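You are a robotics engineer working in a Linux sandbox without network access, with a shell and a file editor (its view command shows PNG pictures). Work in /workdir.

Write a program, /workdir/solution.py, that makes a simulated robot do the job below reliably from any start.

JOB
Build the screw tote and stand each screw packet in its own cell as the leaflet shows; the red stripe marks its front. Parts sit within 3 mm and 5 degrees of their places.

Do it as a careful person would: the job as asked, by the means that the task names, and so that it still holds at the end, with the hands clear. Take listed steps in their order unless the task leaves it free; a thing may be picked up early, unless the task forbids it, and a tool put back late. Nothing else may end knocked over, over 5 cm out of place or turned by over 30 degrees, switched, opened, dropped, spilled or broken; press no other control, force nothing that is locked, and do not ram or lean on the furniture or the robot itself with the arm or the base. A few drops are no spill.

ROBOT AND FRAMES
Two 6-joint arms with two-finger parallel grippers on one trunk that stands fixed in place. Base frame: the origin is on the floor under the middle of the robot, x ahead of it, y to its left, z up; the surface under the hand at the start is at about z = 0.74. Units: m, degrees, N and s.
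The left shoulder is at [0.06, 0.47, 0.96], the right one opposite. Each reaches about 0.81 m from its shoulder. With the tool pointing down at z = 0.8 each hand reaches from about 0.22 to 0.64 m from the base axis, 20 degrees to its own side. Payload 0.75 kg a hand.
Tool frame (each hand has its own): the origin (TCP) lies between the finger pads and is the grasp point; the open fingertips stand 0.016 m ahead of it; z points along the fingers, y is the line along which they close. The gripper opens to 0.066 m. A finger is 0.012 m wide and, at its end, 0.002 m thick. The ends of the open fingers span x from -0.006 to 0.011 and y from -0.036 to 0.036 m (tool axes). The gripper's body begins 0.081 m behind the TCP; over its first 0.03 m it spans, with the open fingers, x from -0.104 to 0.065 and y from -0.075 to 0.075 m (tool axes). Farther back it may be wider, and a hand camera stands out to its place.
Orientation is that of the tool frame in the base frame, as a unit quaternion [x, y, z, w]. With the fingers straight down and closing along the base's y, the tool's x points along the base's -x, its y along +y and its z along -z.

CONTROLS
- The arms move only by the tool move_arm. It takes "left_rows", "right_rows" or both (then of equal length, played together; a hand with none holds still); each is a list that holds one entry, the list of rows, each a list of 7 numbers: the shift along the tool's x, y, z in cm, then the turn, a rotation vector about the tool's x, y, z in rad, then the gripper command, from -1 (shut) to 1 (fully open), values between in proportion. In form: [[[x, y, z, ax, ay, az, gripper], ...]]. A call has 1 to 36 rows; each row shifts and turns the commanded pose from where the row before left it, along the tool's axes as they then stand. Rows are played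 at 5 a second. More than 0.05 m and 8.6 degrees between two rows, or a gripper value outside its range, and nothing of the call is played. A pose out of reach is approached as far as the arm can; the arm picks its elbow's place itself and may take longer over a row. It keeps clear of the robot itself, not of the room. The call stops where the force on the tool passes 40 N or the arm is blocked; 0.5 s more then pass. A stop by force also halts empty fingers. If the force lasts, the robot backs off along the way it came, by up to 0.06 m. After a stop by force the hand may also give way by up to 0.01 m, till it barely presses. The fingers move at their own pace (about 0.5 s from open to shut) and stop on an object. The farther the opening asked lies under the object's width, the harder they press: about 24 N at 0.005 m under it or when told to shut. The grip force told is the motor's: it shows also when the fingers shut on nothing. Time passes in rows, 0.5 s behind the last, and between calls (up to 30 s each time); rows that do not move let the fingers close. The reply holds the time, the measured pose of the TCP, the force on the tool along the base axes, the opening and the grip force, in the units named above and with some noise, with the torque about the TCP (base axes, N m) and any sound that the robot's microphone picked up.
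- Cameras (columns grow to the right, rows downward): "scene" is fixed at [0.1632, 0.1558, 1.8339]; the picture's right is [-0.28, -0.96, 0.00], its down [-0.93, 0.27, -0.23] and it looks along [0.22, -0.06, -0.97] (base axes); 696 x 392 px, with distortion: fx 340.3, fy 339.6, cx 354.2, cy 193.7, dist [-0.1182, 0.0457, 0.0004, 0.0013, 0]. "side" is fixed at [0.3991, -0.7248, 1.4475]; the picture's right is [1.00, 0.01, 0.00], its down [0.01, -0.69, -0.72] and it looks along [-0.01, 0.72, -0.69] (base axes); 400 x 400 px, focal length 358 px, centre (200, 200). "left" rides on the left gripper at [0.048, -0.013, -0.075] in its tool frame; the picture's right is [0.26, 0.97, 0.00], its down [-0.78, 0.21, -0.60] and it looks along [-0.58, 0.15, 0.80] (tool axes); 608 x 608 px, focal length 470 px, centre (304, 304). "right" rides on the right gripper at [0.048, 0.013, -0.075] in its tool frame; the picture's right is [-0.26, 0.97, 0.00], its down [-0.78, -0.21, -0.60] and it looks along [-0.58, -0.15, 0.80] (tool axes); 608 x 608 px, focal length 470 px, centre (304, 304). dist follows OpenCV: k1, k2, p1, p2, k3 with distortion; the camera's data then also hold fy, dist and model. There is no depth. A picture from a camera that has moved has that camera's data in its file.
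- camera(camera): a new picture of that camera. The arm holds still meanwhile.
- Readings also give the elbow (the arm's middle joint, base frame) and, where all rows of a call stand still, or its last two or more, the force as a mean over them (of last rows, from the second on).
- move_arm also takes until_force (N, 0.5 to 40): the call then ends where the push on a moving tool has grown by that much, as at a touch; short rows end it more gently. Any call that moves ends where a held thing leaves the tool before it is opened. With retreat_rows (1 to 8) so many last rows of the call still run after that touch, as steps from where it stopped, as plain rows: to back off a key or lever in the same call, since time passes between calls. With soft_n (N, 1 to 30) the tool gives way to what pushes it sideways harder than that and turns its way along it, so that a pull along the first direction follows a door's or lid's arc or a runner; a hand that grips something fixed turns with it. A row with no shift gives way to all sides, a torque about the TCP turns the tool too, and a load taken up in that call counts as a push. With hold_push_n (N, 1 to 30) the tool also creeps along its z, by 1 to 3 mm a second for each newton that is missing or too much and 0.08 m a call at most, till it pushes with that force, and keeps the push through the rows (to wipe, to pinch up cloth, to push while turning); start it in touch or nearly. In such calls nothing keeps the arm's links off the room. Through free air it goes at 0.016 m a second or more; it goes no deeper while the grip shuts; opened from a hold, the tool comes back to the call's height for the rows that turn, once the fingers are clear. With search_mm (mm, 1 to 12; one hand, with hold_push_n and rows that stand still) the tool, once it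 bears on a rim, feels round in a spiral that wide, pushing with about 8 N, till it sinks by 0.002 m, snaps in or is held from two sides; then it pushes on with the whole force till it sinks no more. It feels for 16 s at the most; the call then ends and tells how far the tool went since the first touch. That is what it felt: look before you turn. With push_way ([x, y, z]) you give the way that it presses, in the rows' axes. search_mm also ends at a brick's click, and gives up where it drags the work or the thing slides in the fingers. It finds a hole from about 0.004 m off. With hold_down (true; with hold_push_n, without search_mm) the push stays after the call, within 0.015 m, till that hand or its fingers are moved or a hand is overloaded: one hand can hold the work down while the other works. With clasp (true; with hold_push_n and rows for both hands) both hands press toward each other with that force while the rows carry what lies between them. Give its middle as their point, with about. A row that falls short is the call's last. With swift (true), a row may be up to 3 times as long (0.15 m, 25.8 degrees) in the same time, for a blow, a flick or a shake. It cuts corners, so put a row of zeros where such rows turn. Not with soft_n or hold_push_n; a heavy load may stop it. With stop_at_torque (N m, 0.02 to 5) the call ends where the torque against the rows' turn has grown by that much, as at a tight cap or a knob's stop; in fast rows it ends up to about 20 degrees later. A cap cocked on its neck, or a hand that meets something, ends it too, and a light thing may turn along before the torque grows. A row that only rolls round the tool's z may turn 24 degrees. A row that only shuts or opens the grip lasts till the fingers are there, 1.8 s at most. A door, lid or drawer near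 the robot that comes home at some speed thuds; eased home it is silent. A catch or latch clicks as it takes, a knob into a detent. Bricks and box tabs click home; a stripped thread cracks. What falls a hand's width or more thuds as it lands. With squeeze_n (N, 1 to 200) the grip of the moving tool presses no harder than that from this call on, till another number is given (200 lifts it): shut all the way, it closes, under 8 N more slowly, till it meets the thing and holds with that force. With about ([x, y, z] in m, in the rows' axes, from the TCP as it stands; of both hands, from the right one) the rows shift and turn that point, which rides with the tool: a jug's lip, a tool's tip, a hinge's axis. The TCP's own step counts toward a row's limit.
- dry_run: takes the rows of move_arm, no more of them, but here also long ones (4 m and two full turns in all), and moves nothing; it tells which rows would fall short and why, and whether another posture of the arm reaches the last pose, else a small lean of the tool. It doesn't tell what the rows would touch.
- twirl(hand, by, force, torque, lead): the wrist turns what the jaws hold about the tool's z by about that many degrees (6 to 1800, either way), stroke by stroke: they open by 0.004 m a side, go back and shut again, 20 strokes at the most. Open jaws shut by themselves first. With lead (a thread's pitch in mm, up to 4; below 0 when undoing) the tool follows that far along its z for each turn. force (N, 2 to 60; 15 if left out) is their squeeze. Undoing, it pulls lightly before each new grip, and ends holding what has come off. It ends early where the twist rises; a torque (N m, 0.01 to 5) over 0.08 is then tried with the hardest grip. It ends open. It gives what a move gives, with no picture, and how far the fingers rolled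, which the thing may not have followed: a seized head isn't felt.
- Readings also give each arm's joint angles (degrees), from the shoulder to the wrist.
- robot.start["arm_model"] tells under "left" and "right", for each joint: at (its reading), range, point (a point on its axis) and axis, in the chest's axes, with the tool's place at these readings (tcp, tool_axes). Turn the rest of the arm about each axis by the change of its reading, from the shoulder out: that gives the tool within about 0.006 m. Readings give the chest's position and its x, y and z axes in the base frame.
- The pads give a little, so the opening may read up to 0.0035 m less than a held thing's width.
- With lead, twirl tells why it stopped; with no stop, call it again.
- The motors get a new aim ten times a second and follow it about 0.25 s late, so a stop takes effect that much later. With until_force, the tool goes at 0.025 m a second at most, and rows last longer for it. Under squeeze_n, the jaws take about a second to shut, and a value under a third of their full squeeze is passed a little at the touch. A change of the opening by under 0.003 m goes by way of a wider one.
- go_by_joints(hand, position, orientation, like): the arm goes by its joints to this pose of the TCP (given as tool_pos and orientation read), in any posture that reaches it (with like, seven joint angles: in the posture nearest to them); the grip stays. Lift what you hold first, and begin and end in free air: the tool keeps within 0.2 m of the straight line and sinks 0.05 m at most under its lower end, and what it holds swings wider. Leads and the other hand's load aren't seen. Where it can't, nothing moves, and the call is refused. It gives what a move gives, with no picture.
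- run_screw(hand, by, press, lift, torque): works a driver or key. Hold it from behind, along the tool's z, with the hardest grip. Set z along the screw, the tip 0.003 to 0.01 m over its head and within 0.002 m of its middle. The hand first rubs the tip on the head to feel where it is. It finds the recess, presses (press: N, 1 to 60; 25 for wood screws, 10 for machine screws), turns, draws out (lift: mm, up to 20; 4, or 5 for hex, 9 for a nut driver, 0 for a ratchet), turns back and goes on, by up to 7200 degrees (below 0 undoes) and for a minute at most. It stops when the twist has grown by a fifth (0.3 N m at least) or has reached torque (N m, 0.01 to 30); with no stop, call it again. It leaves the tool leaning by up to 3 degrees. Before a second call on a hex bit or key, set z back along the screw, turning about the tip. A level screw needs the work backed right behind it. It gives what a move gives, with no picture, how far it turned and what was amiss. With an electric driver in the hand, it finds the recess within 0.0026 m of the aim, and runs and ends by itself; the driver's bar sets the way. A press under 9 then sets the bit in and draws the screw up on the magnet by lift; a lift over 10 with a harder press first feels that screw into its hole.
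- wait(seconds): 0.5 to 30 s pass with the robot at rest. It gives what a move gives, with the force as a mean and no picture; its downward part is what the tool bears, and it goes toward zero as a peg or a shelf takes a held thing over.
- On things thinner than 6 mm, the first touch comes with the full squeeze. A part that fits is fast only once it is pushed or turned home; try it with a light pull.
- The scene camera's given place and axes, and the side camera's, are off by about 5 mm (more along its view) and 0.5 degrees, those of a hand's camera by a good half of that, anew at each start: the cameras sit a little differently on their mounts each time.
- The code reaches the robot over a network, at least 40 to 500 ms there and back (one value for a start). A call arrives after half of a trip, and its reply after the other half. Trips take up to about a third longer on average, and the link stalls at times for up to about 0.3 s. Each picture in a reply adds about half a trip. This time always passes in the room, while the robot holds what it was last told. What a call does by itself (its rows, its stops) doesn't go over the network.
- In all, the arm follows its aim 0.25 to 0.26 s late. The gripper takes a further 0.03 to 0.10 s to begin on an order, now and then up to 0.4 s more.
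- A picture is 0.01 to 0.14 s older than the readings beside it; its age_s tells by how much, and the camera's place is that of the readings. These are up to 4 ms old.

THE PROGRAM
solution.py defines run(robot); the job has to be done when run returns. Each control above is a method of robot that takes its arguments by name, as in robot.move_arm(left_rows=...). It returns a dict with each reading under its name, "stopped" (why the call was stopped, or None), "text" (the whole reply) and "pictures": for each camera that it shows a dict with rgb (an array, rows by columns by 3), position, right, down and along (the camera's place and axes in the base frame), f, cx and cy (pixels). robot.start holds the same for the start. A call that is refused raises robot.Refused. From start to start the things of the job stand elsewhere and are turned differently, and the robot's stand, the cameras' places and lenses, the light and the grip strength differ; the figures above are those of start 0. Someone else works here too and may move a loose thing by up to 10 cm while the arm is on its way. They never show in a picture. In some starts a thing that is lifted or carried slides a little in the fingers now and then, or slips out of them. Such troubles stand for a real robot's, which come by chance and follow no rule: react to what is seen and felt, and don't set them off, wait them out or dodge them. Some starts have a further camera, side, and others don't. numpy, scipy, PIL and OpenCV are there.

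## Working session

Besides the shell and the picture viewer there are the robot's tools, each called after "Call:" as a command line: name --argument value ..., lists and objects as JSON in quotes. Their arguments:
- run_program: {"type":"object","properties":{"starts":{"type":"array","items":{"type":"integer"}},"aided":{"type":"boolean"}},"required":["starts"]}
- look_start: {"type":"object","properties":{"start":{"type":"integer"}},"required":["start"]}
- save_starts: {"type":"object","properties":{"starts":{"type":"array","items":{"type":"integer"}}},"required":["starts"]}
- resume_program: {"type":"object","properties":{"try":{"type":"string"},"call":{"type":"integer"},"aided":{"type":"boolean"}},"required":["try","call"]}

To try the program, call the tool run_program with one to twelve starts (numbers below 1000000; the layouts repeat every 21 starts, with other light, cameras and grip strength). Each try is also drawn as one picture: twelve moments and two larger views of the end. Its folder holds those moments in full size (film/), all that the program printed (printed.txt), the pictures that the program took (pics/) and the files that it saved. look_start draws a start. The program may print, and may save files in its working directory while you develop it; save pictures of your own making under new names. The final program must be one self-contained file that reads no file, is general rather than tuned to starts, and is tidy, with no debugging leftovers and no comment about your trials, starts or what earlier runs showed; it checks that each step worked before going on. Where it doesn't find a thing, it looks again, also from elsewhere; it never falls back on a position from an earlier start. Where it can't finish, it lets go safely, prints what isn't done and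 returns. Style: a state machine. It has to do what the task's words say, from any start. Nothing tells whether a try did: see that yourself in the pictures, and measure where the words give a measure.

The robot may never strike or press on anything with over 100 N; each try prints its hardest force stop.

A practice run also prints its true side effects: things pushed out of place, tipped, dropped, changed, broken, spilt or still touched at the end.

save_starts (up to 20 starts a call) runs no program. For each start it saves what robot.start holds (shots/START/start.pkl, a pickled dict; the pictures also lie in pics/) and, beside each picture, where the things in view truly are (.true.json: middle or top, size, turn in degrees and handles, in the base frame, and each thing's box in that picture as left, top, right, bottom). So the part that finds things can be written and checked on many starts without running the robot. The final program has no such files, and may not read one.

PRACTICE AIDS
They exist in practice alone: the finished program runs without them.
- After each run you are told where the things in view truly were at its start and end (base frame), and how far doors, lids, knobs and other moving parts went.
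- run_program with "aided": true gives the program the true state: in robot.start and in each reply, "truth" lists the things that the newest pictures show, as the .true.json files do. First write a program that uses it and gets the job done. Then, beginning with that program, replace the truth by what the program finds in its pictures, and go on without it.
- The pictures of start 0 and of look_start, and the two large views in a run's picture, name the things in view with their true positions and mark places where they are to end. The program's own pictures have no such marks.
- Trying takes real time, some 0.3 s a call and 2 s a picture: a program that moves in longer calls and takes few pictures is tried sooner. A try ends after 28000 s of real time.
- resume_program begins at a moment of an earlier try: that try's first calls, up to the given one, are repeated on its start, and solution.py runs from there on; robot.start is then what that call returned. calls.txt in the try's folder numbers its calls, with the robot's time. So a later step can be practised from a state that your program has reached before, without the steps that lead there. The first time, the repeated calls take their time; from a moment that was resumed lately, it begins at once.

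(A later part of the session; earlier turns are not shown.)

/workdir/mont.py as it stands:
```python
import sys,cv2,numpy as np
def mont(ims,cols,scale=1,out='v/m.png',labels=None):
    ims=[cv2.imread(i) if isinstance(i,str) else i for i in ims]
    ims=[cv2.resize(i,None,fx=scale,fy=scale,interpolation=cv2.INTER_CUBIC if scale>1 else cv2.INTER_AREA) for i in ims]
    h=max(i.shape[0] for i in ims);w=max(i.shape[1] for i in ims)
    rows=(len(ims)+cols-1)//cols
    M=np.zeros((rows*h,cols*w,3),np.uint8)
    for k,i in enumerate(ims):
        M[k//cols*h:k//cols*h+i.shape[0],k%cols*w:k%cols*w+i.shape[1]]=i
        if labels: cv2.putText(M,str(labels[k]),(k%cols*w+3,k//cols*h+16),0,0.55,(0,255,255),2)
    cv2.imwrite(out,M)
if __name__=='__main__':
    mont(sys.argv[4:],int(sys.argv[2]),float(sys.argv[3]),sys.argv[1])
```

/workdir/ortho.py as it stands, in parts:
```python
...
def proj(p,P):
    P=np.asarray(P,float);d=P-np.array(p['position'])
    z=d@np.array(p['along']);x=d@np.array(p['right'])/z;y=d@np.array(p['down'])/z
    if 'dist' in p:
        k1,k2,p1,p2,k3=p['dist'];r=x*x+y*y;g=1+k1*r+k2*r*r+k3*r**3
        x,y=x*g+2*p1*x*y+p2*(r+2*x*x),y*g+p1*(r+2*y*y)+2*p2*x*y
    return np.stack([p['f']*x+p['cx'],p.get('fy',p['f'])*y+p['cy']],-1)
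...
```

View /workdir/v/m.png

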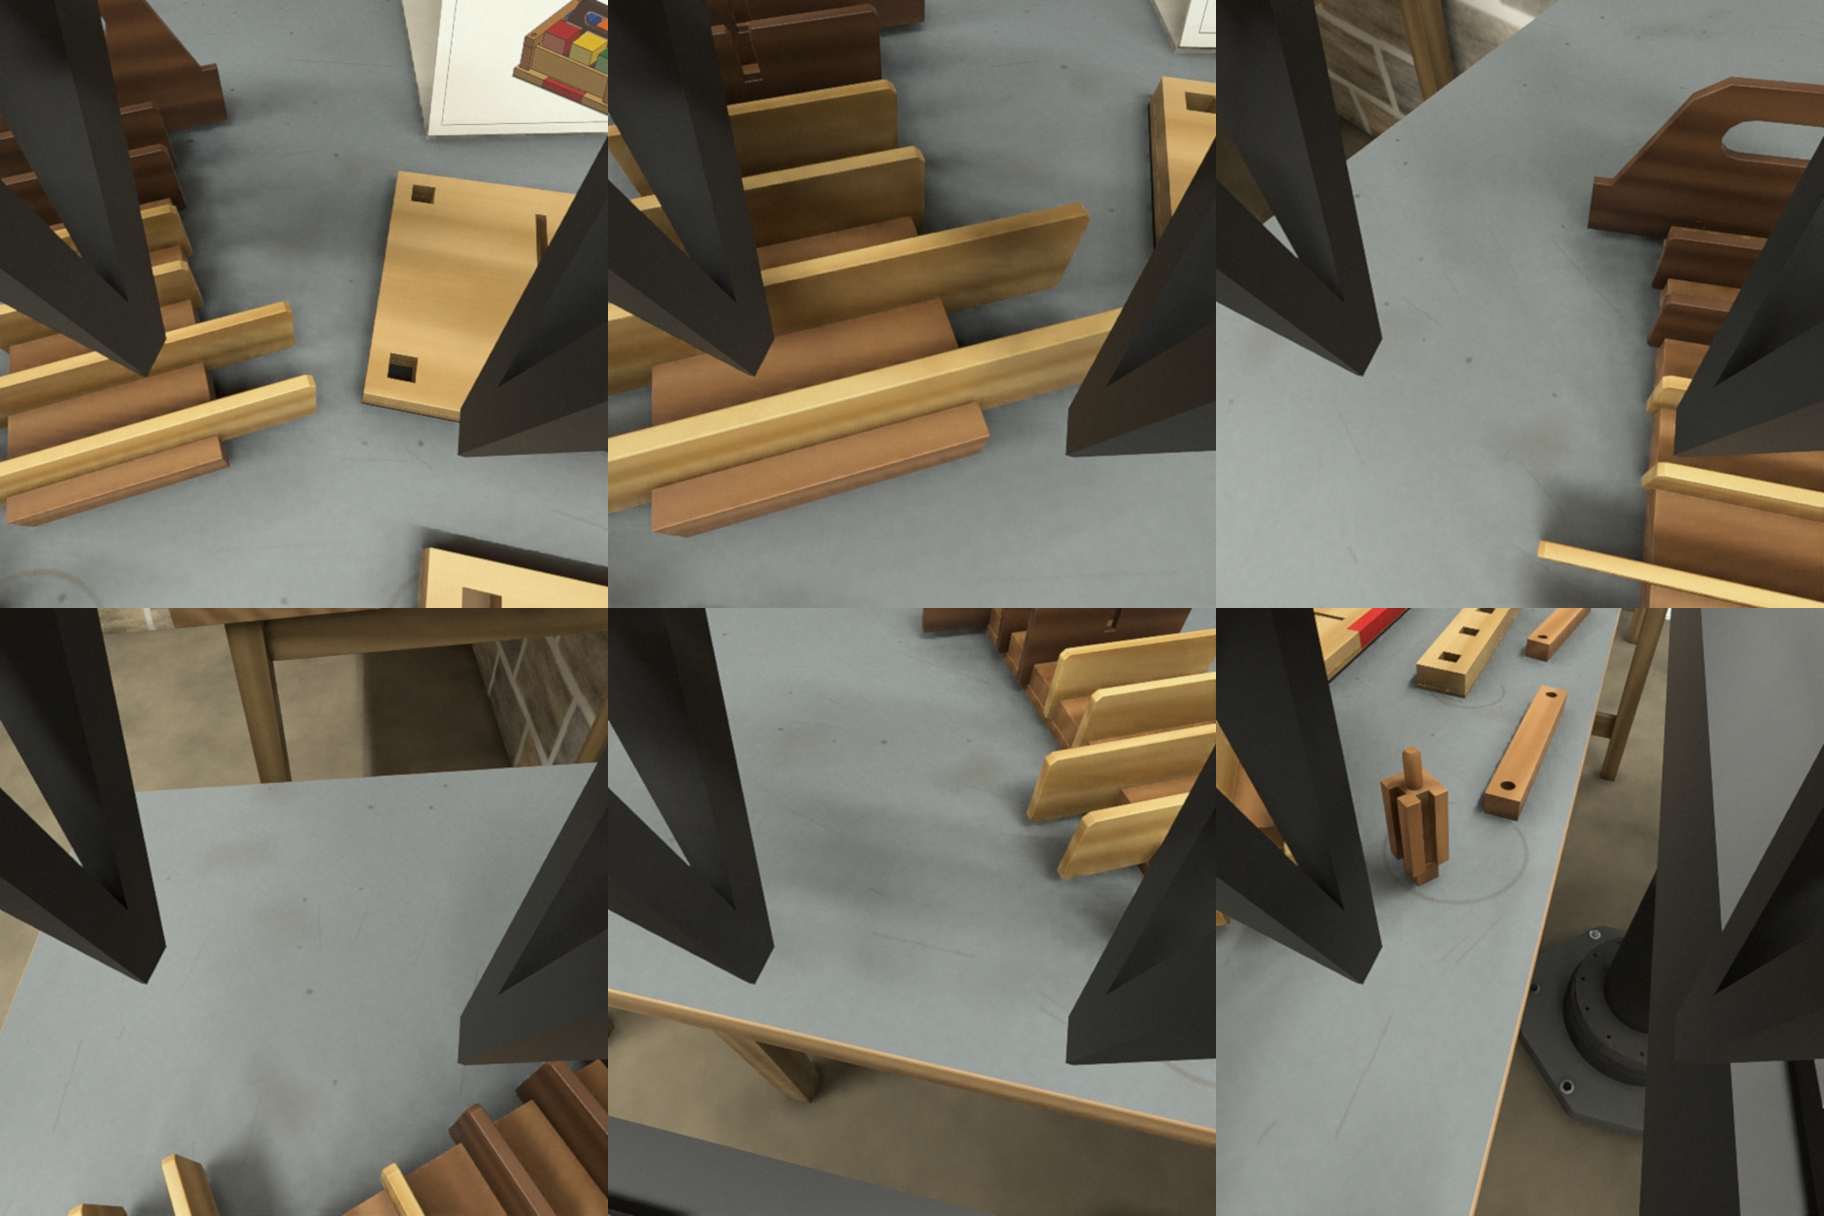

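```bash
cd /workdir
cat > explib.py <<'E'
import numpy as np, pickle, cv2, math
from scipy.spatial.transform import Rotation as Rot, Slerp
DOWN=np.diag([-1.,1,-1])
def Rz(a): return Rot.from_euler('z',a,degrees=True).as_matrix()
def Ry(a): return Rot.from_euler('y',a,degrees=True).as_matrix()
def Rx(a): return Rot.from_euler('x',a,degrees=True).as_matrix()
SG={'left':-1,'right':1}
RT=np.array([[0,0,1.],[0,1,0],[-1,0,0]])
def fk(h,q):
    s=SG[h];A=Rz(s*q[0]);B=A@Ry(q[1]+q[2]-90);C=B@Rx(s*q[3])@Ry(q[4])@Rx(s*q[5])
    return np.array([.06,-s*.47,.96])+A@Ry(q[1])@[.05955,0,.3]+B[:,0]*.3+C[:,0]*.1997,C@RT
def ik(h,p,R):
    s=SG[h];w=np.array(p)-R[:,2]*.1997-[.06,-s*.47,.96];d=np.linalg.norm(w);L=math.hypot(.05955,.3)
    if d>.603: return None
    az=math.degrees(math.atan2(w[1],w[0]));el=math.degrees(math.asin(w[2]/d))
    a=math.degrees(math.acos((L*L+d*d-.09)/(2*L*d)));b=math.degrees(math.acos((.09+d*d-L*L)/(.6*d)))
    q2=90-(el+a)-math.degrees(math.atan2(.05955,.3));pitch=b-el
    M=(Rz(az)@Ry(pitch)).T@R@RT.T
    q5=math.degrees(math.acos(np.clip(M[0,0],-1,1)));q4=math.degrees(math.atan2(M[1,0],-M[2,0]));q6=math.degrees(math.atan2(M[0,1],M[0,2]))
    return np.array([s*az,q2,pitch+90-q2,s*q4,q5,s*q6])
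def tool(az,tilt): return Rz(az)@Ry(-tilt)@DOWN
class Ex:
    def __init__(s,robot):
        s.r=robot; s.last=robot.start; s.log=[('go','left',None,robot.start)]
        s.cmd={h:s.pose(h) for h in('left','right')}; s.g={'left':1.,'right':1.}
    def pose(s,h): return np.array(s.last[h+'_tool_pos']),Rot.from_quat(s.last[h+'_orientation']).as_matrix()
    def q(s,h): return np.array(s.last[h+'_joint angles'])[[0,1,3,4,5,6]]
    def rows(s,h,p,R,g,step=0.04,still=0):
        p0,R0=s.cmd[h]; p=np.array(p,float)
        rv=Rot.from_matrix(R0.T@R).as_rotvec()
        n=max(1,math.ceil(np.linalg.norm(p-p0)/step),math.ceil(np.linalg.norm(rv)/0.14))
        out=[];Rc=R0
        for i in range(n):
            out.append([*(Rc.T@(p-p0)/n*100),*(rv/n),g]); Rc=Rc@Rot.from_rotvec(rv/n).as_matrix()
        return [[float(x) for x in r] for r in out]+[[0,0,0,0,0,0,g]]*still
    def report(s,h):
        p,R=s.cmd[h];pm,Rm=s.pose(h)
        print('go',h,'t',s.last['time_s'],np.round(p,3),'err',np.round((pm-p)*1000,1),'dq',np.round(s.q(h)-ik(h,p,R),1),'F',s.last[h+'_wrist_force'],'w',s.last[h+'_width'],s.last['stopped'],[k+str(v) for k,v in s.last.items() if 'reach' in k or 'sound' in k])
        s.log.append(('go',h,s.cmd[h],s.last)); return s.last
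    def go(s,h,p,R,g=None,step=0.04,still=0,**kw):
        if ik(h,p,R) is None: print('UNREACH',h,p); return
        if g is not None: s.g[h]=g
        s.last=s.r.move_arm(**{h+'_rows':[s.rows(h,p,R,s.g[h],step,still)]},**kw)
        s.cmd[h]=(np.array(p,float),R)
        return s.report(h)
    def goj(s,h,p,R,g=None,still=1):
        q1=ik(h,p,R)
        if q1 is None: print('UNREACH',h,p); return
        if g is not None: s.g[h]=g
        q0=ik(h,*s.cmd[h]);n=1
        while True:
            P=[s.cmd[h]]+[fk(h,q0+(q1-q0)*(i+1)/n) for i in range(n)]
            rows=np.array([[*(a[1].T@(b[0]-a[0])*100),*Rot.from_matrix(a[1].T@b[1]).as_rotvec(),s.g[h]] for a,b in zip(P,P[1:])])
            if np.linalg.norm(rows[:,:3],axis=1).max()<4.5 and np.linalg.norm(rows[:,3:6],axis=1).max()<.145: break
            n+=1
        rows=rows.tolist()+[[0,0,0,0,0,0,s.g[h]]]*still
        for i in range(0,len(rows),36): s.last=s.r.move_arm(**{h+'_rows':[rows[i:i+36]]})
        s.cmd[h]=(np.array(p,float),R)
        return s.report(h)
    def cam(s,c):
        r=s.r.camera(camera=c); s.log.append(('cam',c,None,r)); return r
    def save(s): pickle.dump(s.log,open('log.pkl','wb'))
CAM={'left':(np.array([.048,-.013,-.075]),np.array([-.58,.15,.8])),'right':(np.array([.048,.013,-.075]),np.array([-.58,-.15,.8]))}
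def view(h,target,d,az,tilt):
    R=tool(az,tilt);return np.array(target)-R@(CAM[h][0]+CAM[h][1]*d),R
E
cat explib.py > solution.py; cat >> solution.py <<'E'
def plan(h,c,n):
    rng=np.random.default_rng(1);out=[]
    while len(out)<n:
        az=rng.uniform(-180,180);t=rng.uniform(-50,25);d=rng.uniform(.2,.34)
        p,R=view(h,np.array(c)+rng.uniform(-.02,.02,3),d,az,t)
        q=ik(h,p,R)
        if q is None or p[2]<.89 or abs(q[5])>165 or abs(q[3])>70 or q[4]>120 or q[4]<25 or p[0]>.56: continue
        out.append((q[5],p,R))
    return [o[1:] for o in sorted(out,key=lambda o:o[0])]
def run(robot):
    e=Ex(robot)
    c=[t for t in robot.start['truth'] if t['name']=='tote floor'][0]['centre']
    e.goj('right',[0.25,-0.5,1.0],DOWN)
    for h in('left','right'):
        for p,R in plan(h,c,16):
            e.goj(h,p,R,still=3);e.cam(h)
        e.goj(h,[0.25,-0.5*SG[h],1.0],DOWN)
    e.cam('scene')
    e.save()
E
python3 -c "
from solution import *
print(fk('left',[60.41, 16.47, 66.6, 0.08, 97.63, 60.3]),fk('right',[60.19, 14.49, 67.75, 0.01, 98.44, 60.12]))
for h in SG:
  for p,R in plan(h,[.514,.067,.749],16): q=ik(h,p,R);print(p.round(3),q.round(0),np.abs(fk(h,q)[1]-R).max()<1e-9)
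"
```

```text
(array([0.27580721, 0.08939651, 1.06731936]), array([[-0.99997154,  0.00213271, -0.00723611],
       [ 0.00206073,  0.99994847,  0.00994042],
       [ 0.00725693,  0.00992522, -0.99992441]])) (array([ 0.27254179, -0.09896191,  1.07637856]), array([[-0.99998088, -0.00127719, -0.00604966],
       [-0.00121537,  0.99994712, -0.01021175],
       [ 0.00606239, -0.01020421, -0.99992956]]))
[0.546 0.114 0.979] [  43.   36.   57.  -22.   65. -132.] True
[0.513 0.079 0.903] [  48.   39.   68.  -28.   54. -120.] True
[0.515 0.085 0.969] [  50.   39.   56.  -34.   70. -110.] True
[0.513 0.085 0.916] [  50.   38.   68.  -38.   58. -106.] True
[0.512 0.086 0.903] [ 51.  43.  62. -38.  65. -99.] True
[0.513 0.12  0.977] [ 49.  42.  48. -34.  85. -97.] True
[0.498 0.082 0.9  ] [ 53.  55.  39. -35.  88. -86.] True
[0.498 0.109 0.939] [ 51.  51.  39. -33.  94. -85.] True
[0.527 0.193 0.923] [ 33.  44.  49.  -7.  90. -72.] True
[0.527 0.184 0.928] [ 32.  44.  48.  -2.  89. -70.] True
[0.456 0.164 0.952] [ 39.  34.  60.  -5.  90. -42.] True
[0.47  0.147 0.915] [ 40.  42.  53.  -6.  91. -40.] True
[0.537 0.072 0.908] [28. 58. 33. 40. 83. 96.] True
[0.517 0.045 0.909] [ 32.  60.  27.  36.  85. 100.] True
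[0.539 0.131 0.976] [ 28.  24.  85.  40.  37. 123.] True
[0.515 0.106 0.962] [ 32.  24.  88.  38.  33. 125.] True
[0.53  0.021 0.974] [  50.   47.   41.  -17.   55. -153.] True
[0.496 0.032 0.903] [  52.   42.   68.  -23.   28. -149.] True
[0.498 0.028 0.939] [  56.   47.   50.  -33.   54. -126.] True
[0.507 0.041 0.891] [  57.   59.   35.  -32.   61. -123.] True
[ 0.435 -0.061  0.926] [ 47.  41.  53.   2.  82. -29.] True
[ 0.427 -0.097  0.908] [ 43.  28.  81.   7.  58. -27.] True
[ 0.384 -0.018  0.911] [54. 46. 47. -0. 87.  3.] True
[0.405 0.001 0.906] [54. 54. 33. -0. 91.  9.] True
[ 0.353 -0.027  0.917] [57. 30. 75. -2. 64. 11.] True
[0.345 0.014 0.893] [62. 38. 66. -9. 65. 39.] True
[0.34  0.037 0.935] [62. 49. 37. -3. 90. 39.] True
[0.521 0.029 0.932] [ 42.  44.  58.  28.  37. 141.] True
[0.522 0.054 0.915] [ 46.  51.  48.  12.  41. 161.] True
[0.511 0.013 0.985] [ 45.  35.  66.  13.  33. 162.] True
[0.509 0.03  0.929] [ 46.  41.  65.  12.  28. 163.] True
[0.515 0.025 0.916] [ 46.  43.  61.  11.  34. 164.] True
```

Call:
run_program --starts '[0,5,9]' --aided true

```text
start 0: the program ran to its end; ended at 113 s after 68 calls; force stops 0; side effects: none; picture: runs/003_start0/film.png
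truly, at the start (base frame, m): tote floor middle [0.514, 0.067, 0.749], turned -91.0 degrees; grooved corner post middle [0.297, 0.346, 0.778], turned -127.0 degrees; grooved corner post middle [0.374, -0.128, 0.778], turned -45.0 degrees; grooved corner post middle [0.506, -0.138, 0.778], turned -160.0 degrees; grooved corner post middle [0.446, -0.192, 0.778], turned -165.0 degrees; long side board middle [0.378, 0.306, 0.77], turned -62.0 degrees; short end board middle [0.449, 0.343, 0.77], turned -62.0 degrees; notched divider middle [0.519, 0.381, 0.774], turned -62.0 degrees; cap rail middle [0.264, 0.212, 0.748], turned -92.0 degrees; long side board middle [0.413, 0.324, 0.77], turned -62.0 degrees; short end board middle [0.484, 0.362, 0.77], turned -62.0 degrees; notched divider middle [0.555, 0.399, 0.774], turned -62.0 degrees; cap rail middle [0.28, -0.015, 0.748], turned -99.0 degrees; handle board middle [0.59, 0.418, 0.806], turned -62.0 degrees; red screw packet middle [0.603, -0.125, 0.773], turned -74.0 degrees; yellow screw packet middle [0.409, -0.382, 0.773], turned 177.0 degrees
truly, at the end (base frame, m): tote floor middle [0.514, 0.067, 0.749], turned -91.0 degrees; grooved corner post middle [0.297, 0.346, 0.778], turned -127.0 degrees; grooved corner post middle [0.374, -0.128, 0.778], turned -45.0 degrees; grooved corner post middle [0.506, -0.138, 0.778], turned -160.0 degrees; grooved corner post middle [0.446, -0.192, 0.778], turned -165.0 degrees; long side board middle [0.378, 0.306, 0.77], turned -62.0 degrees; short end board middle [0.449, 0.343, 0.77], turned -62.0 degrees; notched divider middle [0.519, 0.381, 0.774], turned -62.0 degrees; cap rail middle [0.264, 0.212, 0.748], turned -92.0 degrees; long side board middle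 [0.413, 0.324, 0.77], turned -62.0 degrees; short end board middle [0.484, 0.362, 0.77], turned -62.0 degrees; notched divider middle [0.555, 0.399, 0.774], turned -62.0 degrees; cap rail middle [0.28, -0.015, 0.748], turned -99.0 degrees; handle board middle [0.59, 0.418, 0.806], turned -62.0 degrees; red screw packet middle [0.603, -0.125, 0.773], turned -74.0 degrees; yellow screw packet middle [0.409, -0.382, 0.773], turned 177.0 degrees
 0.0659 None []
go left t 51.8 [0.515 0.106 0.962] err [  0.7   0.2 -15.9] dq [-0.3  1.8 -0.3  1.   0.5 -0.5] F [7.2, -3.4, -0.9] w 0.0659 None []
go left t 57.1 [0.25 0.5  1.  ] err [ 2.5 -2.1 -3.7] dq [-0.5  1.   0.   1.2 -0.4 -0.6] F [4.5, 0.0, 0.9] w 0.0659 None []
go right t 63.8 [0.53  0.021 0.974] err [-0.2 -1.7  1.7] dq [-0.  -0.1 -0.3  0.2  0.8  0.1] F [-8.0, -9.9, -1.1] w 0.0659 None []
go right t 66.3 [0.496 0.032 0.903] err [ -0.3  -1.7 -22.3] dq [-0.1  2.2 -0.8  0.9  0.7 -0.6] F [7.8, 9.8, -2.7] w 0.0659 None []
go right t 69.2 [0.498 0.028 0.939] err [-0.1 -0.2  2.2] dq [-0.2 -0.3  0.   0.7 -0.1 -0.7] F [-6.3, -10.1, -0.4] w 0.0659 None []
go right t 71.7 [0.507 0.041 0.891] err [ 0.3 -0.   2.6] dq [ 0.  -0.2 -0.1  0.1  0.  -0.2] F [-6.9, -12.5, 0.5] w 0.0659 None []
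go right t 76.7 [ 0.435 -0.061  0.926] err [  0.5   1.8 -16.7] dq [ 0.   2.2 -0.9  0.1  0.1 -0.2] F [8.0, 8.9, -0.3] w 0.0659 None []
go right t 79.2 [ 0.427 -0.097  0.908] err [ -1.2   0.5 -13.5] dq [-0.   2.  -0.8  0.3  0.8 -0.6] F [6.5, 6.7, -0.1] w 0.0659 None []
go right t 81.9 [ 0.384 -0.018  0.911] err [ 1.3 -0.   3.5] dq [-0.2 -0.  -0.6  0.3  0.4 -0.1] F [-7.3, -10.2, -2.0] w 0.0659 None []
go right t 84.1 [0.405 0.001 0.906] err [-0.9  1.3  3.2] dq [ 0.1 -0.3 -0.1  0.   0.  -0.3] F [-8.3, -11.7, -2.6] w 0.0659 None []
go right t 86.6 [ 0.353 -0.027  0.917] err [  0.7  -0.3 -14. ] dq [-0.1  1.9 -0.6 -0.   0.3  0.1] F [5.1, 8.8, -0.9] w 0.0659 None []
go right t 89.3 [0.345 0.014 0.893] err [ 1.  -1.1  3.2] dq [-0.1 -0.5  0.3  0.   0.1 -0.1] F [-2.7, -5.5, -0.3] w 0.0659 None []
go right t 91.7 [0.34  0.037 0.935] err [ 2.2 -0.6  3.1] dq [-0.1 -0.2 -0.2 -0.1  0.1 -0.2] F [-4.6, -7.1, -2.0] w 0.0659 None []
go right t 97.6 [0.521 0.029 0.932] err [ -2.2   0.2 -23.2] dq [ 0.   2.2 -0.5  0.1  0.6 -0.5] F [6.3, 4.8, -1.6] w 0.0659 None []
go right t 99.9 [0.522 0.054 0.915] err [ 0.3 -1.7  2.4] dq [-0.1 -0.5  0.7  0.4 -0.3 -0.5] F [-8.7, -8.8, -0.9] w 0.0659 None []
go right t 102.4 [0.511 0.013 0.985] err [  0.3   1.5 -20.7] dq [ 0.   2.1 -0.8  0.3  0.7 -0.4] F [8.2, 8.2, 0.3] w 0.0659 None []
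go right t 104.8 [0.509 0.03  0.929] err [ 0.9 -0.8  4.8] dq [-0.2 -0.4 -0.   0.5  0.1 -0.5] F [-4.9, -4.2, 0.9] w 0.0659 None []
go right t 107.1 [0.515 0.025 0.916] err [-1.8  0.8  3. ] dq [ 0.1 -0.5  0.4  0.6 -0.2 -0.3] F [-7.6, -6.8, -0.2] w 0.0659 None []
go right t 112.6 [ 0.25 -0.5   1.  ] err [ 3.2  1.1 -2.4] dq [-0.9  0.9 -0.2  1.4 -0.4 -1. ] F [5.0, 0.6, 0.0] w 0.0659 None []

start 5: the program ran to its end; ended at 89 s after 68 calls; force stops 0; side effects: none; picture: runs/003_start5/film.png
truly, at the start (base frame, m): tote floor middle [0.471, 0.026, 0.749], turned -90.0 degrees; grooved corner post middle [0.397, -0.169, 0.778], turned 76.0 degrees; grooved corner post middle [0.598, 0.01, 0.778], turned 170.0 degrees; grooved corner post middle [0.518, -0.16, 0.778], turned -31.0 degrees; grooved corner post middle [0.371, -0.295, 0.778], turned 5.0 degrees; long side board middle [0.374, 0.277, 0.77], turned -69.0 degrees; short end board middle [0.449, 0.306, 0.77], turned -69.0 degrees; notched divider middle [0.524, 0.335, 0.774], turned -69.0 degrees; cap rail middle [0.284, 0.176, 0.748], turned -77.0 degrees; long side board middle [0.412, 0.291, 0.77], turned -69.0 degrees; short end board middle [0.486, 0.32, 0.77], turned -69.0 degrees; notched divider middle [0.561, 0.349, 0.774], turned -69.0 degrees; cap rail middle [0.278, -0.092, 0.748], turned -75.0 degrees; handle board middle [0.598, 0.363, 0.806], turned -69.0 degrees; red screw packet middle [0.414, -0.233, 0.773], turned 111.0 degrees; yellow screw packet middle [0.316, -0.398, 0.773], turned -144.0 degrees
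truly, at the end (base frame, m): tote floor middle [0.471, 0.026, 0.749], turned -90.0 degrees; grooved corner post middle [0.397, -0.169, 0.778], turned 76.0 degrees; grooved corner post middle [0.598, 0.01, 0.778], turned 170.0 degrees; grooved corner post middle [0.518, -0.16, 0.778], turned -31.0 degrees; grooved corner post middle [0.371, -0.295, 0.778], turned 5.0 degrees; long side board middle [0.374, 0.277, 0.77], turned -69.0 degrees; short end board middle [0.449, 0.306, 0.77], turned -69.0 degrees; notched divider middle [0.524, 0.335, 0.774], turned -69.0 degrees; cap rail middle [0.284, 0.176, 0.748], turned -77.0 degrees; long side board middle [0.412, 0.291, 0.77], turned -69.0 degrees; short end board middle [0.486, 0.32, 0.77], turned -69.0 degrees; notched divider middle [0.561, 0.349, 0.774], turned -69.0 degrees; cap rail middle [0.278, -0.092, 0.748], turned -75.0 degrees; handle board middle [0.598, 0.363, 0.806], turned -69.0 degrees; red screw packet middle [0.414, -0.233, 0.773], turned 111.0 degrees; yellow screw packet middle [0.316, -0.398, 0.773], turned -144.0 degrees
, -4.8, -1.6] w 0.066 None []
go left t 41.9 [0.472 0.065 0.962] err [ 2.9 -1.1 -6.4] dq [-0.4  1.2 -0.8  1.2  0.5 -1.1] F [4.1, -4.4, 0.0] w 0.066 None []
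go left t 46.4 [0.25 0.5  1.  ] err [ 3.6 -1.1 -2.3] dq [-0.8  0.8 -0.1  1.3 -0.7 -0.8] F [5.9, 0.8, 1.2] w 0.066 None []
go right t 53.0 [0.485 0.006 0.9  ] err [ 0.7 -1.7  2.7] dq [-0.1 -0.1 -0.5 -0.4  1.1  0.6] F [-4.1, -7.3, -0.3] w 0.066 None []
go right t 54.7 [0.511 0.016 0.977] err [-1.   0.9  2.8] dq [ 0.   0.2 -0.9  0.2  0.8 -0.6] F [-8.4, -10.2, -2.9] w 0.066 None []
go right t 56.3 [ 0.487 -0.02   0.974] err [  2.5  -0.9 -22.8] dq [-0.2  2.3 -0.6  0.1  0.5 -0.2] F [7.3, 9.9, 0.1] w 0.066 None []
go right t 58.2 [ 0.485 -0.017  0.969] err [ 0.2 -2.   1.8] dq [-0.2 -0.7  0.9  0.2 -0.5 -0.2] F [-5.5, -8.9, -2.7] w 0.066 None []
go right t 59.9 [0.481 0.005 0.903] err [ 0.4 -2.4  7.7] dq [-0.1 -0.8  0.1 -0.   0.6  0.2] F [0.7, 1.2, 2.5] w 0.066 None []
go right t 61.6 [ 0.476 -0.003  0.916] err [-0.4 -3.1  2.1] dq [-0.1 -0.7  1.  -0.6 -0.2  0.2] F [-5.5, -8.0, 0.6] w 0.066 None []
go right t 63.3 [ 0.469 -0.006  0.903] err [ 0.  -2.1  2.2] dq [ 0.  -0.8  1.1 -0.4 -0.5  0.2] F [-5.3, -9.8, -0.8] w 0.066 None []
go right t 66.7 [ 0.454 -0.094  0.89 ] err [ -0.8  -1.  -17.8] dq [ 0.1  2.1 -0.4 -0.3  0.1 -0.1] F [5.9, 5.0, -2.1] w 0.066 None []
go right t 68.8 [ 0.392 -0.102  0.926] err [  1.   -3.2 -15. ] dq [-0.2  2.  -0.5 -0.2  0.8 -0.4] F [6.9, 7.4, -0.3] w 0.066 None []
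go right t 70.9 [ 0.362 -0.04   0.906] err [ 2.1 -2.3  2.9] dq [-0.2 -0.4  0.1 -0.2  0.2 -0.5] F [-4.5, -8.1, -0.5] w 0.066 None []
go right t 72.6 [ 0.31  -0.068  0.917] err [  3.5  -3.6 -11.5] dq [-0.5  1.7 -0.5 -0.1  0.7 -0.7] F [4.1, 7.2, -1.5] w 0.066 None []
go right t 74.9 [0.343 0.03  0.915] err [ 3.6 -0.5  1.5] dq [-0.2  0.8 -2.  -0.4  1.  -0.4] F [-0.2, -1.5, 1.3] w 0.066 None []
go right t 79.0 [0.516 0.003 0.934] err [ -1.3  -0.5 -27.7] dq [ 0.   2.9 -0.8 -0.1  0.4 -0.2] F [13.5, 9.4, -1.0] w 0.066 None []
go right t 80.7 [ 0.519 -0.025  0.948] err [ -0.8  -0.6 -21.2] dq [-0.   1.9 -0.1  0.1  0.2 -0.2] F [8.9, 5.2, -1.3] w 0.066 None []
go right t 82.6 [0.509 0.004 0.973] err [  1.8  -3.1 -25.7] dq [-0.5  2.3 -0.2  0.1  0.7 -0.3] F [3.6, 2.1, -2.3] w 0.066 None []
go right t 84.3 [0.504 0.033 0.927] err [ 3.1 -2.5  2.7] dq [-0.3  0.  -0.7 -0.1  0.5 -0.2] F [-10.4, -9.6, -2.4] w 0.066 None []
go right t 88.7 [ 0.25 -0.5   1.  ] err [ 3.   1.6 -1.2] dq [-0.3  0.7 -0.2  0.9 -0.4 -0.2] F [5.8, -0.1, 0.7] w 0.066 None []

start 9: the program ran to its end; ended at 106 s after 68 calls; force stops 0; side effects: none; picture: runs/003_start9/film.png
truly, at the start (base frame, m): tote floor middle [0.549, 0.023, 0.749], turned -88.0 degrees; grooved corner post middle [0.498, 0.232, 0.778], turned 147.0 degrees; grooved corner post middle [0.354, 0.144, 0.778], turned 145.0 degrees; grooved corner post middle [0.675, -0.165, 0.778], turned -136.0 degrees; grooved corner post middle [0.394, 0.225, 0.778], turned -11.0 degrees; long side board middle [0.369, 0.356, 0.77], turned -90.0 degrees; short end board middle [0.449, 0.356, 0.77], turned -90.0 degrees; notched divider middle [0.529, 0.356, 0.774], turned -90.0 degrees; cap rail middle [0.307, 0.128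, 0.748], turned 93.0 degrees; long side board middle [0.409, 0.356, 0.77], turned -90.0 degrees; short end board middle [0.489, 0.356, 0.77], turned -90.0 degrees; notched divider middle [0.569, 0.356, 0.774], turned -90.0 degrees; cap rail middle [0.375, -0.188, 0.748], turned 2.0 degrees; handle board middle [0.609, 0.356, 0.806], turned -90.0 degrees; red screw packet middle [0.485, -0.274, 0.773], turned 81.0 degrees; yellow screw packet middle [0.568, -0.194, 0.773], turned 125.0 degrees
truly, at the end (base frame, m): tote floor middle [0.549, 0.023, 0.749], turned -88.0 degrees; grooved corner post middle [0.498, 0.232, 0.778], turned 147.0 degrees; grooved corner post middle [0.354, 0.144, 0.778], turned 145.0 degrees; grooved corner post middle [0.675, -0.165, 0.778], turned -136.0 degrees; grooved corner post middle [0.394, 0.225, 0.778], turned -11.0 degrees; long side board middle [0.369, 0.356, 0.77], turned -90.0 degrees; short end board middle [0.449, 0.356, 0.77], turned -90.0 degrees; notched divider middle [0.529, 0.356, 0.774], turned -90.0 degrees; cap rail middle [0.307, 0.128, 0.748], turned 93.0 degrees; long side board middle [0.409, 0.356, 0.77], turned -90.0 degrees; short end board middle [0.489, 0.356, 0.77], turned -90.0 degrees; notched divider middle [0.569, 0.356, 0.774], turned -90.0 degrees; cap rail middle [0.375, -0.188, 0.748], turned 2.0 degrees; handle board middle [0.609, 0.356, 0.806], turned -90.0 degrees; red screw packet middle [0.485, -0.274, 0.773], turned 81.0 degrees; yellow screw packet middle [0.568, -0.194, 0.773], turned 125.0 degrees
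t 49.6 [0.541 0.064 0.962] err [  0.6  -0.1 -17.8] dq [-0.2  1.7 -0.1  0.8 -0.2 -0.6] F [4.3, -3.3, -2.3] w 0.0661 None []
go left t 54.9 [0.25 0.5  1.  ] err [ 1.4 -1.3 -2.8] dq [-0.9  0.6  0.2  1.4 -0.5 -1.2] F [5.3, 0.7, 0.9] w 0.0661 None []
go right t 61.1 [0.559 0.002 0.903] err [ 0.7 -2.1  1.3] dq [-0.1 -0.3  0.3 -0.2  0.1  0. ] F [-8.8, -10.9, -1.0] w 0.0661 None []
go right t 63.3 [ 0.554 -0.006  0.916] err [ 1.3 -1.   1.7] dq [-0.1  0.1 -0.4 -0.2  0.2 -0.5] F [-0.4, -1.2, 0.7] w 0.0661 None []
go right t 65.4 [ 0.533 -0.016  0.939] err [  0.9  -1.5 -20.8] dq [ 0.   2.3 -0.8 -0.3  0.7  0. ] F [7.1, 8.8, -1.3] w 0.0661 None []
go right t 67.6 [0.54  0.007 0.948] err [ 0.5 -1.1  1.4] dq [-0.2 -0.3  0.1  0.3 -0.  -0.5] F [-7.9, -11.7, -1.6] w 0.0661 None []
go right t 69.8 [ 0.542 -0.003  0.891] err [-0.4  2.5  6.1] dq [ 0.3 -0.  -0.9 -0.1  0.6 -0.2] F [2.1, 1.8, 3.1] w 0.0661 None []
go right t 74.9 [ 0.47  -0.105  0.926] err [  0.2   0.8 -15.2] dq [ 0.2  2.  -0.8 -0.2  0.4 -0.2] F [6.5, 5.2, -1.4] w 0.0661 None []
go right t 77.0 [ 0.462 -0.141  0.908] err [ -1.4   1.  -12.7] dq [ 0.3  1.7 -0.5 -0.4  0.4 -0. ] F [7.3, 5.1, -0.1] w 0.0661 None []
go right t 79.4 [ 0.419 -0.062  0.911] err [ 0.7 -0.9  2.9] dq [-0.  -0.3  0.1 -0.3  0.  -0. ] F [-8.2, -7.8, -0.8] w 0.0661 None []
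go right t 81.4 [ 0.44  -0.043  0.906] err [-1.8  0.2  2.6] dq [ 0.2 -0.7  0.8 -0.3 -0.3 -0.3] F [-8.0, -9.1, -2.2] w 0.0661 None []
go right t 83.6 [ 0.388 -0.071  0.917] err [  0.8  -0.8 -12.4] dq [ 0.   1.7 -0.5 -0.3  0.3  0.2] F [6.3, 6.8, -0.1] w 0.0661 None []
go right t 86.0 [ 0.38  -0.03   0.893] err [ 0.  -2.1  2.8] dq [ 0.  -0.4  0.2 -0.4  0.4  0. ] F [-4.1, -8.3, -1.5] w 0.0661 None []
go right t 88.2 [ 0.375 -0.007  0.935] err [ 2.1 -2.   2.9] dq [ 0.  -0.3 -0.  -0.6  0.4 -0. ] F [-5.0, -9.3, -2.4] w 0.0661 None []
go right t 94.0 [ 0.544 -0.014  0.929] err [ -2.    0.7 -19.2] dq [ 0.1  1.9 -0.6 -0.3  0.8 -0.3] F [7.3, 5.7, -1.3] w 0.0661 None []
go right t 96.3 [ 0.546 -0.031  0.985] err [ -0.4   1.3 -21.3] dq [ 0.1  1.8  0.  -0.1 -0.1 -0.2] F [4.8, 4.9, -2.0] w 0.0661 None []
go right t 98.5 [0.557 0.01  0.915] err [ 0.4 -1.9  1.5] dq [-0.1 -0.6  0.8  0.  -0.4  0. ] F [-8.6, -7.1, -0.1] w 0.0661 None []
go right t 100.4 [ 0.55  -0.019  0.916] err [ -2.2   0.9 -21.9] dq [ 0.3  2.  -0.   0.  -0.3 -0.3] F [9.1, 7.8, -0.6] w 0.0661 None []
go right t 105.5 [ 0.25 -0.5   1.  ] err [ 1.7  1.4 -0.2] dq [-0.5  0.4 -0.2  1.  -0.1 -0.5] F [4.9, -0.4, 1.4] w 0.0661 None []
```

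```bash
ls /workdir/runs
```

```text
002_start0
003_start0
003_start5
003_start9
```

```bash
cd /workdir
python3 - <<'E'
import cv2,pickle
from mont import mont
L=pickle.load(open('runs/003_start0/log.pkl','rb'))
P=[l[3]['pictures'][l[1]] for l in L if l[0]=='cam']
mont([P[i]['rgb'][::-1,::-1,::-1] for i in(1,12,14,17,25,30)],3,1)
E
```

```text
(no output)
```

View /workdir/v/m.png

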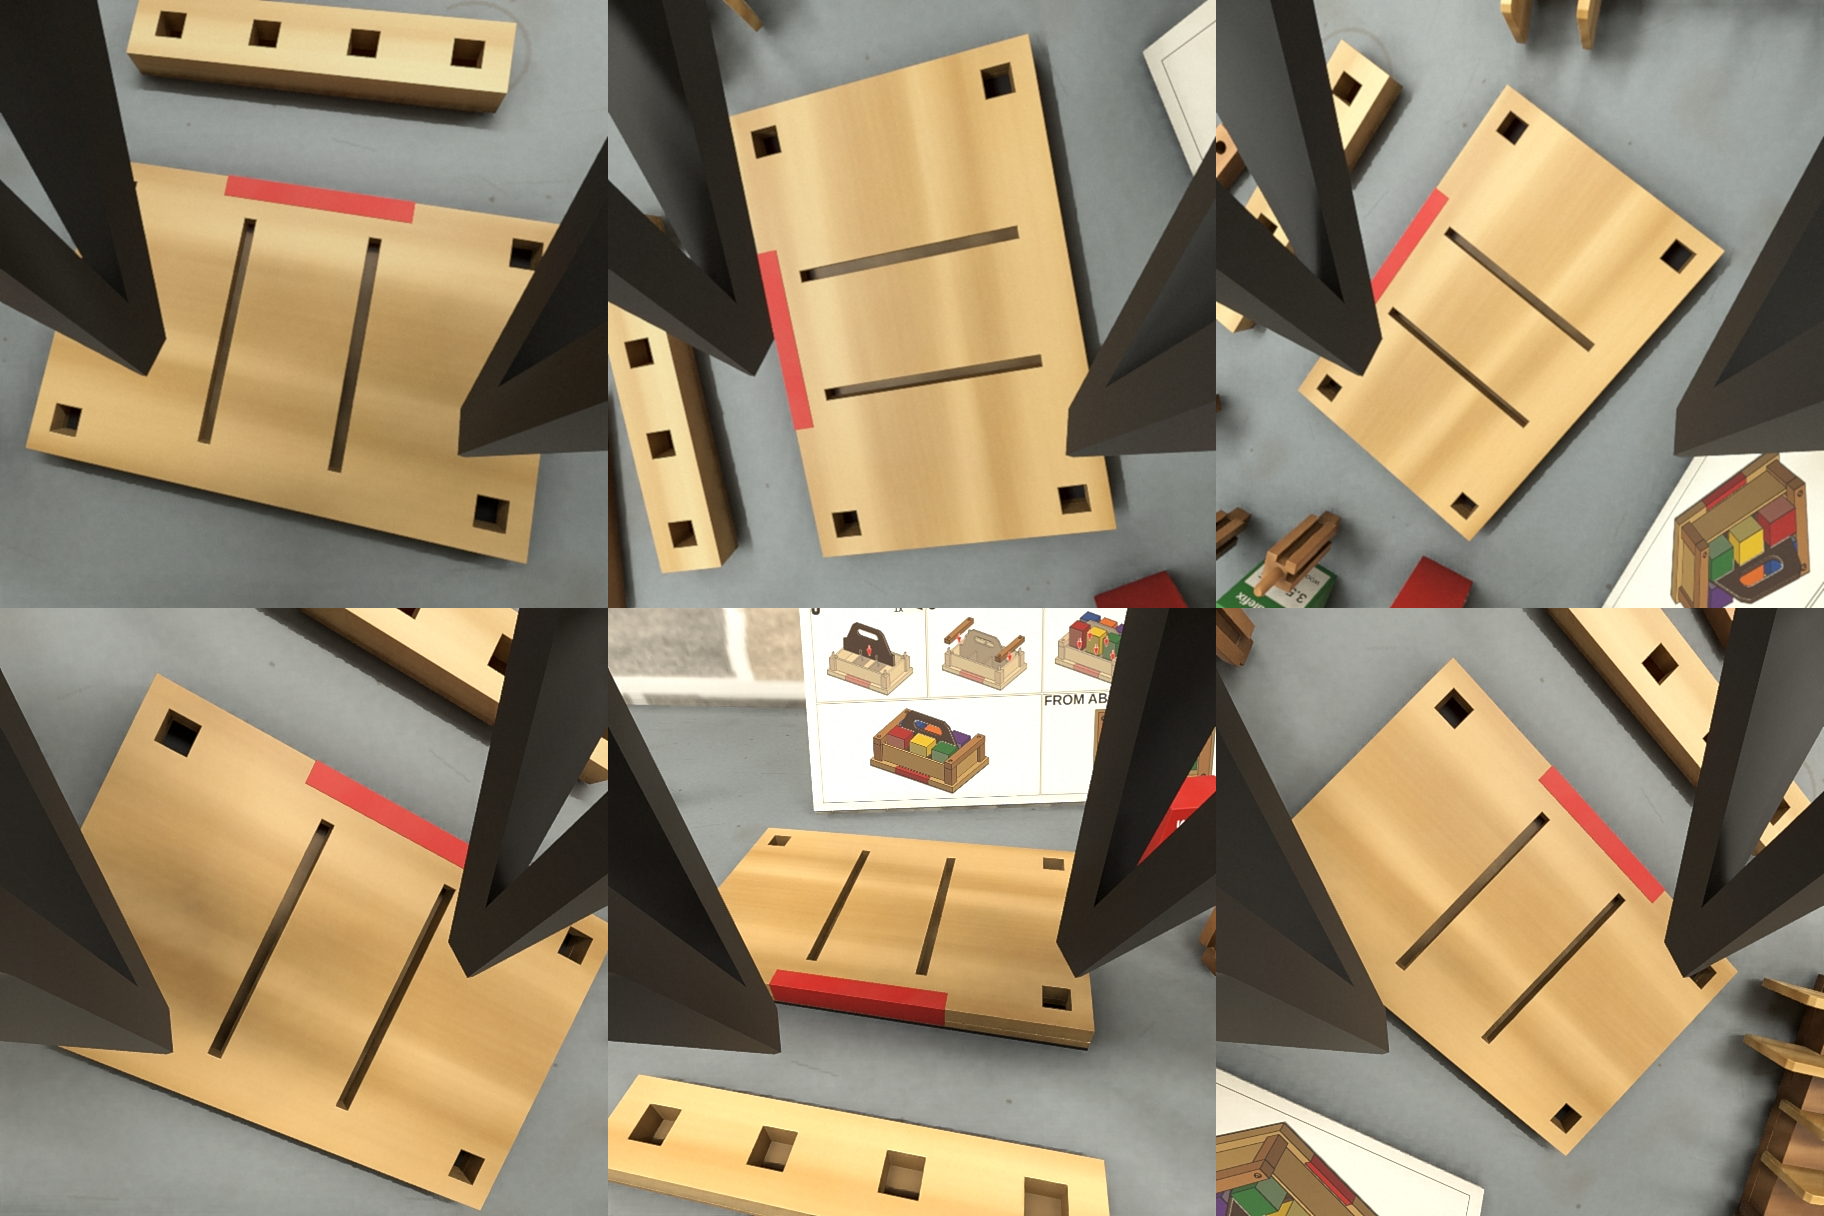

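```bash
cd /workdir; cat > vis0.py <<'E'
import numpy as np,cv2,pickle
from scipy.spatial.transform import Rotation as Rot
from scipy.optimize import least_squares
from explib import *
def ex(v): return Rot.from_rotvec(v).as_matrix()
def camRp(p):
    U,_,V=np.linalg.svd(np.array([p['right'],p['down'],p['along']]).T);return U@V,np.array(p['position'])
def pr(R,p,P,f=470.3):
    c=(P-p)@R;return c[...,:2]/c[...,2:]*f+303.5
def rect(x0,x1,y0,y1,z,n):
    c=np.array([[x0,y0,z],[x1,y0,z],[x1,y1,z],[x0,y1,z]]);P=[];T=[]
    for i in range(4):
        a,b=c[i],c[(i+1)%4];m=n[i%2];t=(np.arange(m)+1)/(m+1)
        P.append(a+t[:,None]*(b-a));T.append(np.tile((b-a)/np.linalg.norm(b-a),(m,1)))
    return np.vstack(P),np.vstack(T)
D0=np.array([.107,.062,.0068,.033,.0034,.0585,.045,.012])
def floor_model(d=D0):
    sx,sy,hw,lx,lw,ll,rw,rd=d
    L=[rect(-.125,.125,-.08,.08,0,(40,26))]+[rect(a*sx-hw,a*sx+hw,b*sy-hw,b*sy+hw,0,(4,4)) for a in(-1,1) for b in(-1,1)]+[rect(a*lx-lw,a*lx+lw,-ll,ll,0,(2,16)) for a in(-1,1)]+[rect(-rw,rw,-.08,-.08+rd,0,(12,3))]
    return np.vstack([l[0] for l in L]),np.vstack([l[1] for l in L])
def resp(rgb,sig=2.5):
    I=cv2.GaussianBlur(np.sqrt(rgb.astype(np.float32)),(0,0),1.2)
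    gx=cv2.Sobel(I,-1,1,0)/8;gy=cv2.Sobel(I,-1,0,1)/8
    a=(gx*gx).sum(2);b=(gx*gy).sum(2);c=(gy*gy).sum(2);m=np.sqrt(a+c);s=np.minimum(m/.4,1)**2/(a+c+1e-9)
    return cv2.GaussianBlur(np.dstack([(a-c)*s,2*b*s]),(0,0),sig)
def coarse(rgb,R,p,P,T):
    F=resp(rgb);best=(-1,)
    Fp=np.pad(F,((900,900),(900,900),(0,0)))
    sh=np.arange(-60,61,2)
    for roll in np.radians(np.arange(-8,8.1,1)):
      for dz in(-.008,0,.008):
        R1=R@ex([0,0,roll]);p1=p+R[:,2]*dz;u=pr(R1,p1,P);t=pr(R1,p1,P+T*1e-4)-u;an=2*np.arctan2(t[:,0],-t[:,1]);ui=np.clip(np.round(u).astype(int),-700,1300)+900
        S=sum(Fp[y-60:y+61:2,x-60:x+61:2]@np.array([np.cos(a),np.sin(a)],np.float32) for (x,y),a in zip(ui,an))
        j,i=np.unravel_index(S.argmax(),S.shape)
        if S.max()>best[0]: best=(S.max(),u+[sh[i],sh[j]],R1,p1)
    _,u,R1,p1=best
    x=least_squares(lambda x:(pr(R1@ex(x[:3]),p1+x[3:],P)-u).ravel(),np.zeros(6)).x
    return R1@ex(x[:3]),p1+x[3:]
def edges(I,u,n,r,th=6):
    s=np.arange(-r-1,r+1.01,.5,dtype=np.float32);X=(u[:,None]+s[None,:,None]*n[:,None]).astype(np.float32)
    V=cv2.remap(I,X[...,0],X[...,1],cv2.INTER_CUBIC,borderMode=cv2.BORDER_REPLICATE)
    g=np.linalg.norm(V[:,2:]-V[:,:-2],axis=2);s=s[1:-1];k=(g[:,1:-1]*np.exp(-.5*(s[1:-1]/r)**2)*((g[:,1:-1]>=g[:,2:])&(g[:,1:-1]>=g[:,:-2]))).argmax(1)+1;i=np.arange(len(u))
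    a,b,c=g[i,k-1],g[i,k],g[i,k+1];d=s[k]+.5*np.clip(.5*(a-c)/(a-2*b+c-1e-9),-.5,.5)
    ok=(b>th)&(u.min(1)>3)&(u.max(1)<604);return u+d[:,None]*n,ok
def normals(R,p,P,T):
    u=pr(R,p,P);t=pr(R,p,P+T*1e-4)-u;t/=np.linalg.norm(t,axis=1)[:,None];return u,np.stack([-t[:,1],t[:,0]],1)
def fitcam(rgb,R,p,P,T,rs=(12,8,5,3,2)):
    I=cv2.GaussianBlur(rgb.astype(np.float32),(0,0),.7)
    for r in rs:
        u,n=normals(R,p,P,T);e,ok=edges(I,u,n,r)
        s=least_squares(lambda x:((pr(R@ex(x[:3]),p+x[3:],P[ok])-e[ok])*n[ok]).sum(1),np.zeros(6),loss='cauchy',f_scale=r/5);x=s.x
        R,p=R@ex(x[:3]),p+x[3:]
    return R,p,e,n,ok,np.median(abs(s.fun))
def load(run):
    L=pickle.load(open(f'runs/{run}/log.pkl','rb'));out=[]
    for l in L:
        if l[0]=='go': last=l[3]
        elif l[1] in SG: out.append((l[1],l[3]['pictures'][l[1]],last,l[3].get('truth')))
    return L[0][3],out
E
cat > cal1.py <<'E'
from vis0 import *
import sys
res={}
for run in('003_start0','003_start5','003_start9'):
    st,V=load(run);t=[t for t in st['truth'] if t['name']=='tote floor'][0]
    W=Rz(t['yaw']);c=np.array([*t['centre'][:2],.758]);P,T=floor_model();out=[]
    for h,pic,rd,_ in V:
        R0,p0=camRp(pic);R,p=W.T@R0,W.T@(p0-c)
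        R,p=coarse(pic['rgb'],R,p,P,T);out.append(fitcam(pic['rgb'],R,p,P,T))
    d=D0.copy()
    for it in range(5):
        def f(d):
            P,_=floor_model(d);return np.concatenate([((pr(R,p,P[ok])-e[ok])*n[ok]).sum(1) for R,p,e,n,ok,m in out])
        d=least_squares(f,d,loss='cauchy',f_scale=.7,x_scale=1e-3).x;P,T=floor_model(d)
        out=[fitcam(v[1]['rgb'],o[0],o[1],P,T,(5,3)) for v,o in zip(V,out)]
    print(run,(d*1000).round(2),np.round([o[5] for o in out],2))
    res[run]=[(v[0],camRp(v[1]),(W@o[0],W@o[1]+c),v[2],o[5],o[4].sum()) for v,o in zip(V,out)]
pickle.dump(res,open('cal1.pkl','wb'))
E
time python3 cal1.py
```

```text
003_start0 [106.96  61.98   7.26  32.98   3.23  58.43  40.4   11.11] [0.16 0.13 0.14 0.13 0.18 0.15 0.18 0.15 0.16 0.16 0.17 0.14 0.17 0.14
 0.17 0.17 0.14 0.18 0.19 0.2  0.11 0.12 0.11 0.12 0.09 0.09 0.1  0.19
 0.2  0.11 0.15 0.17]
003_start5 [106.99  62.     7.28  32.98   3.27  58.48  43.87  11.11] [0.18 0.14 0.16 0.21 0.15 0.17 0.17 0.14 0.19 0.17 0.17 0.12 0.13 0.15
 0.16 0.16 0.2  0.14 0.13 0.15 0.24 0.16 0.14 0.15 0.1  0.14 0.1  0.14
 0.15 0.12 0.13 0.13]
003_start9 [106.94  61.95   7.26  32.98   3.2   58.4   49.93  11.17] [0.14 0.15 0.13 0.14 0.15 0.13 0.13 0.15 0.15 0.14 0.19 0.11 0.11 0.1
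 0.17 0.17 0.18 0.14 0.15 0.11 0.18 0.13 0.12 0.1  0.11 0.09 0.1  0.1
 0.17 0.13 0.21 0.2 ]
real	0m21.593s
user	0m23.001s
sys	0m1.083s
```

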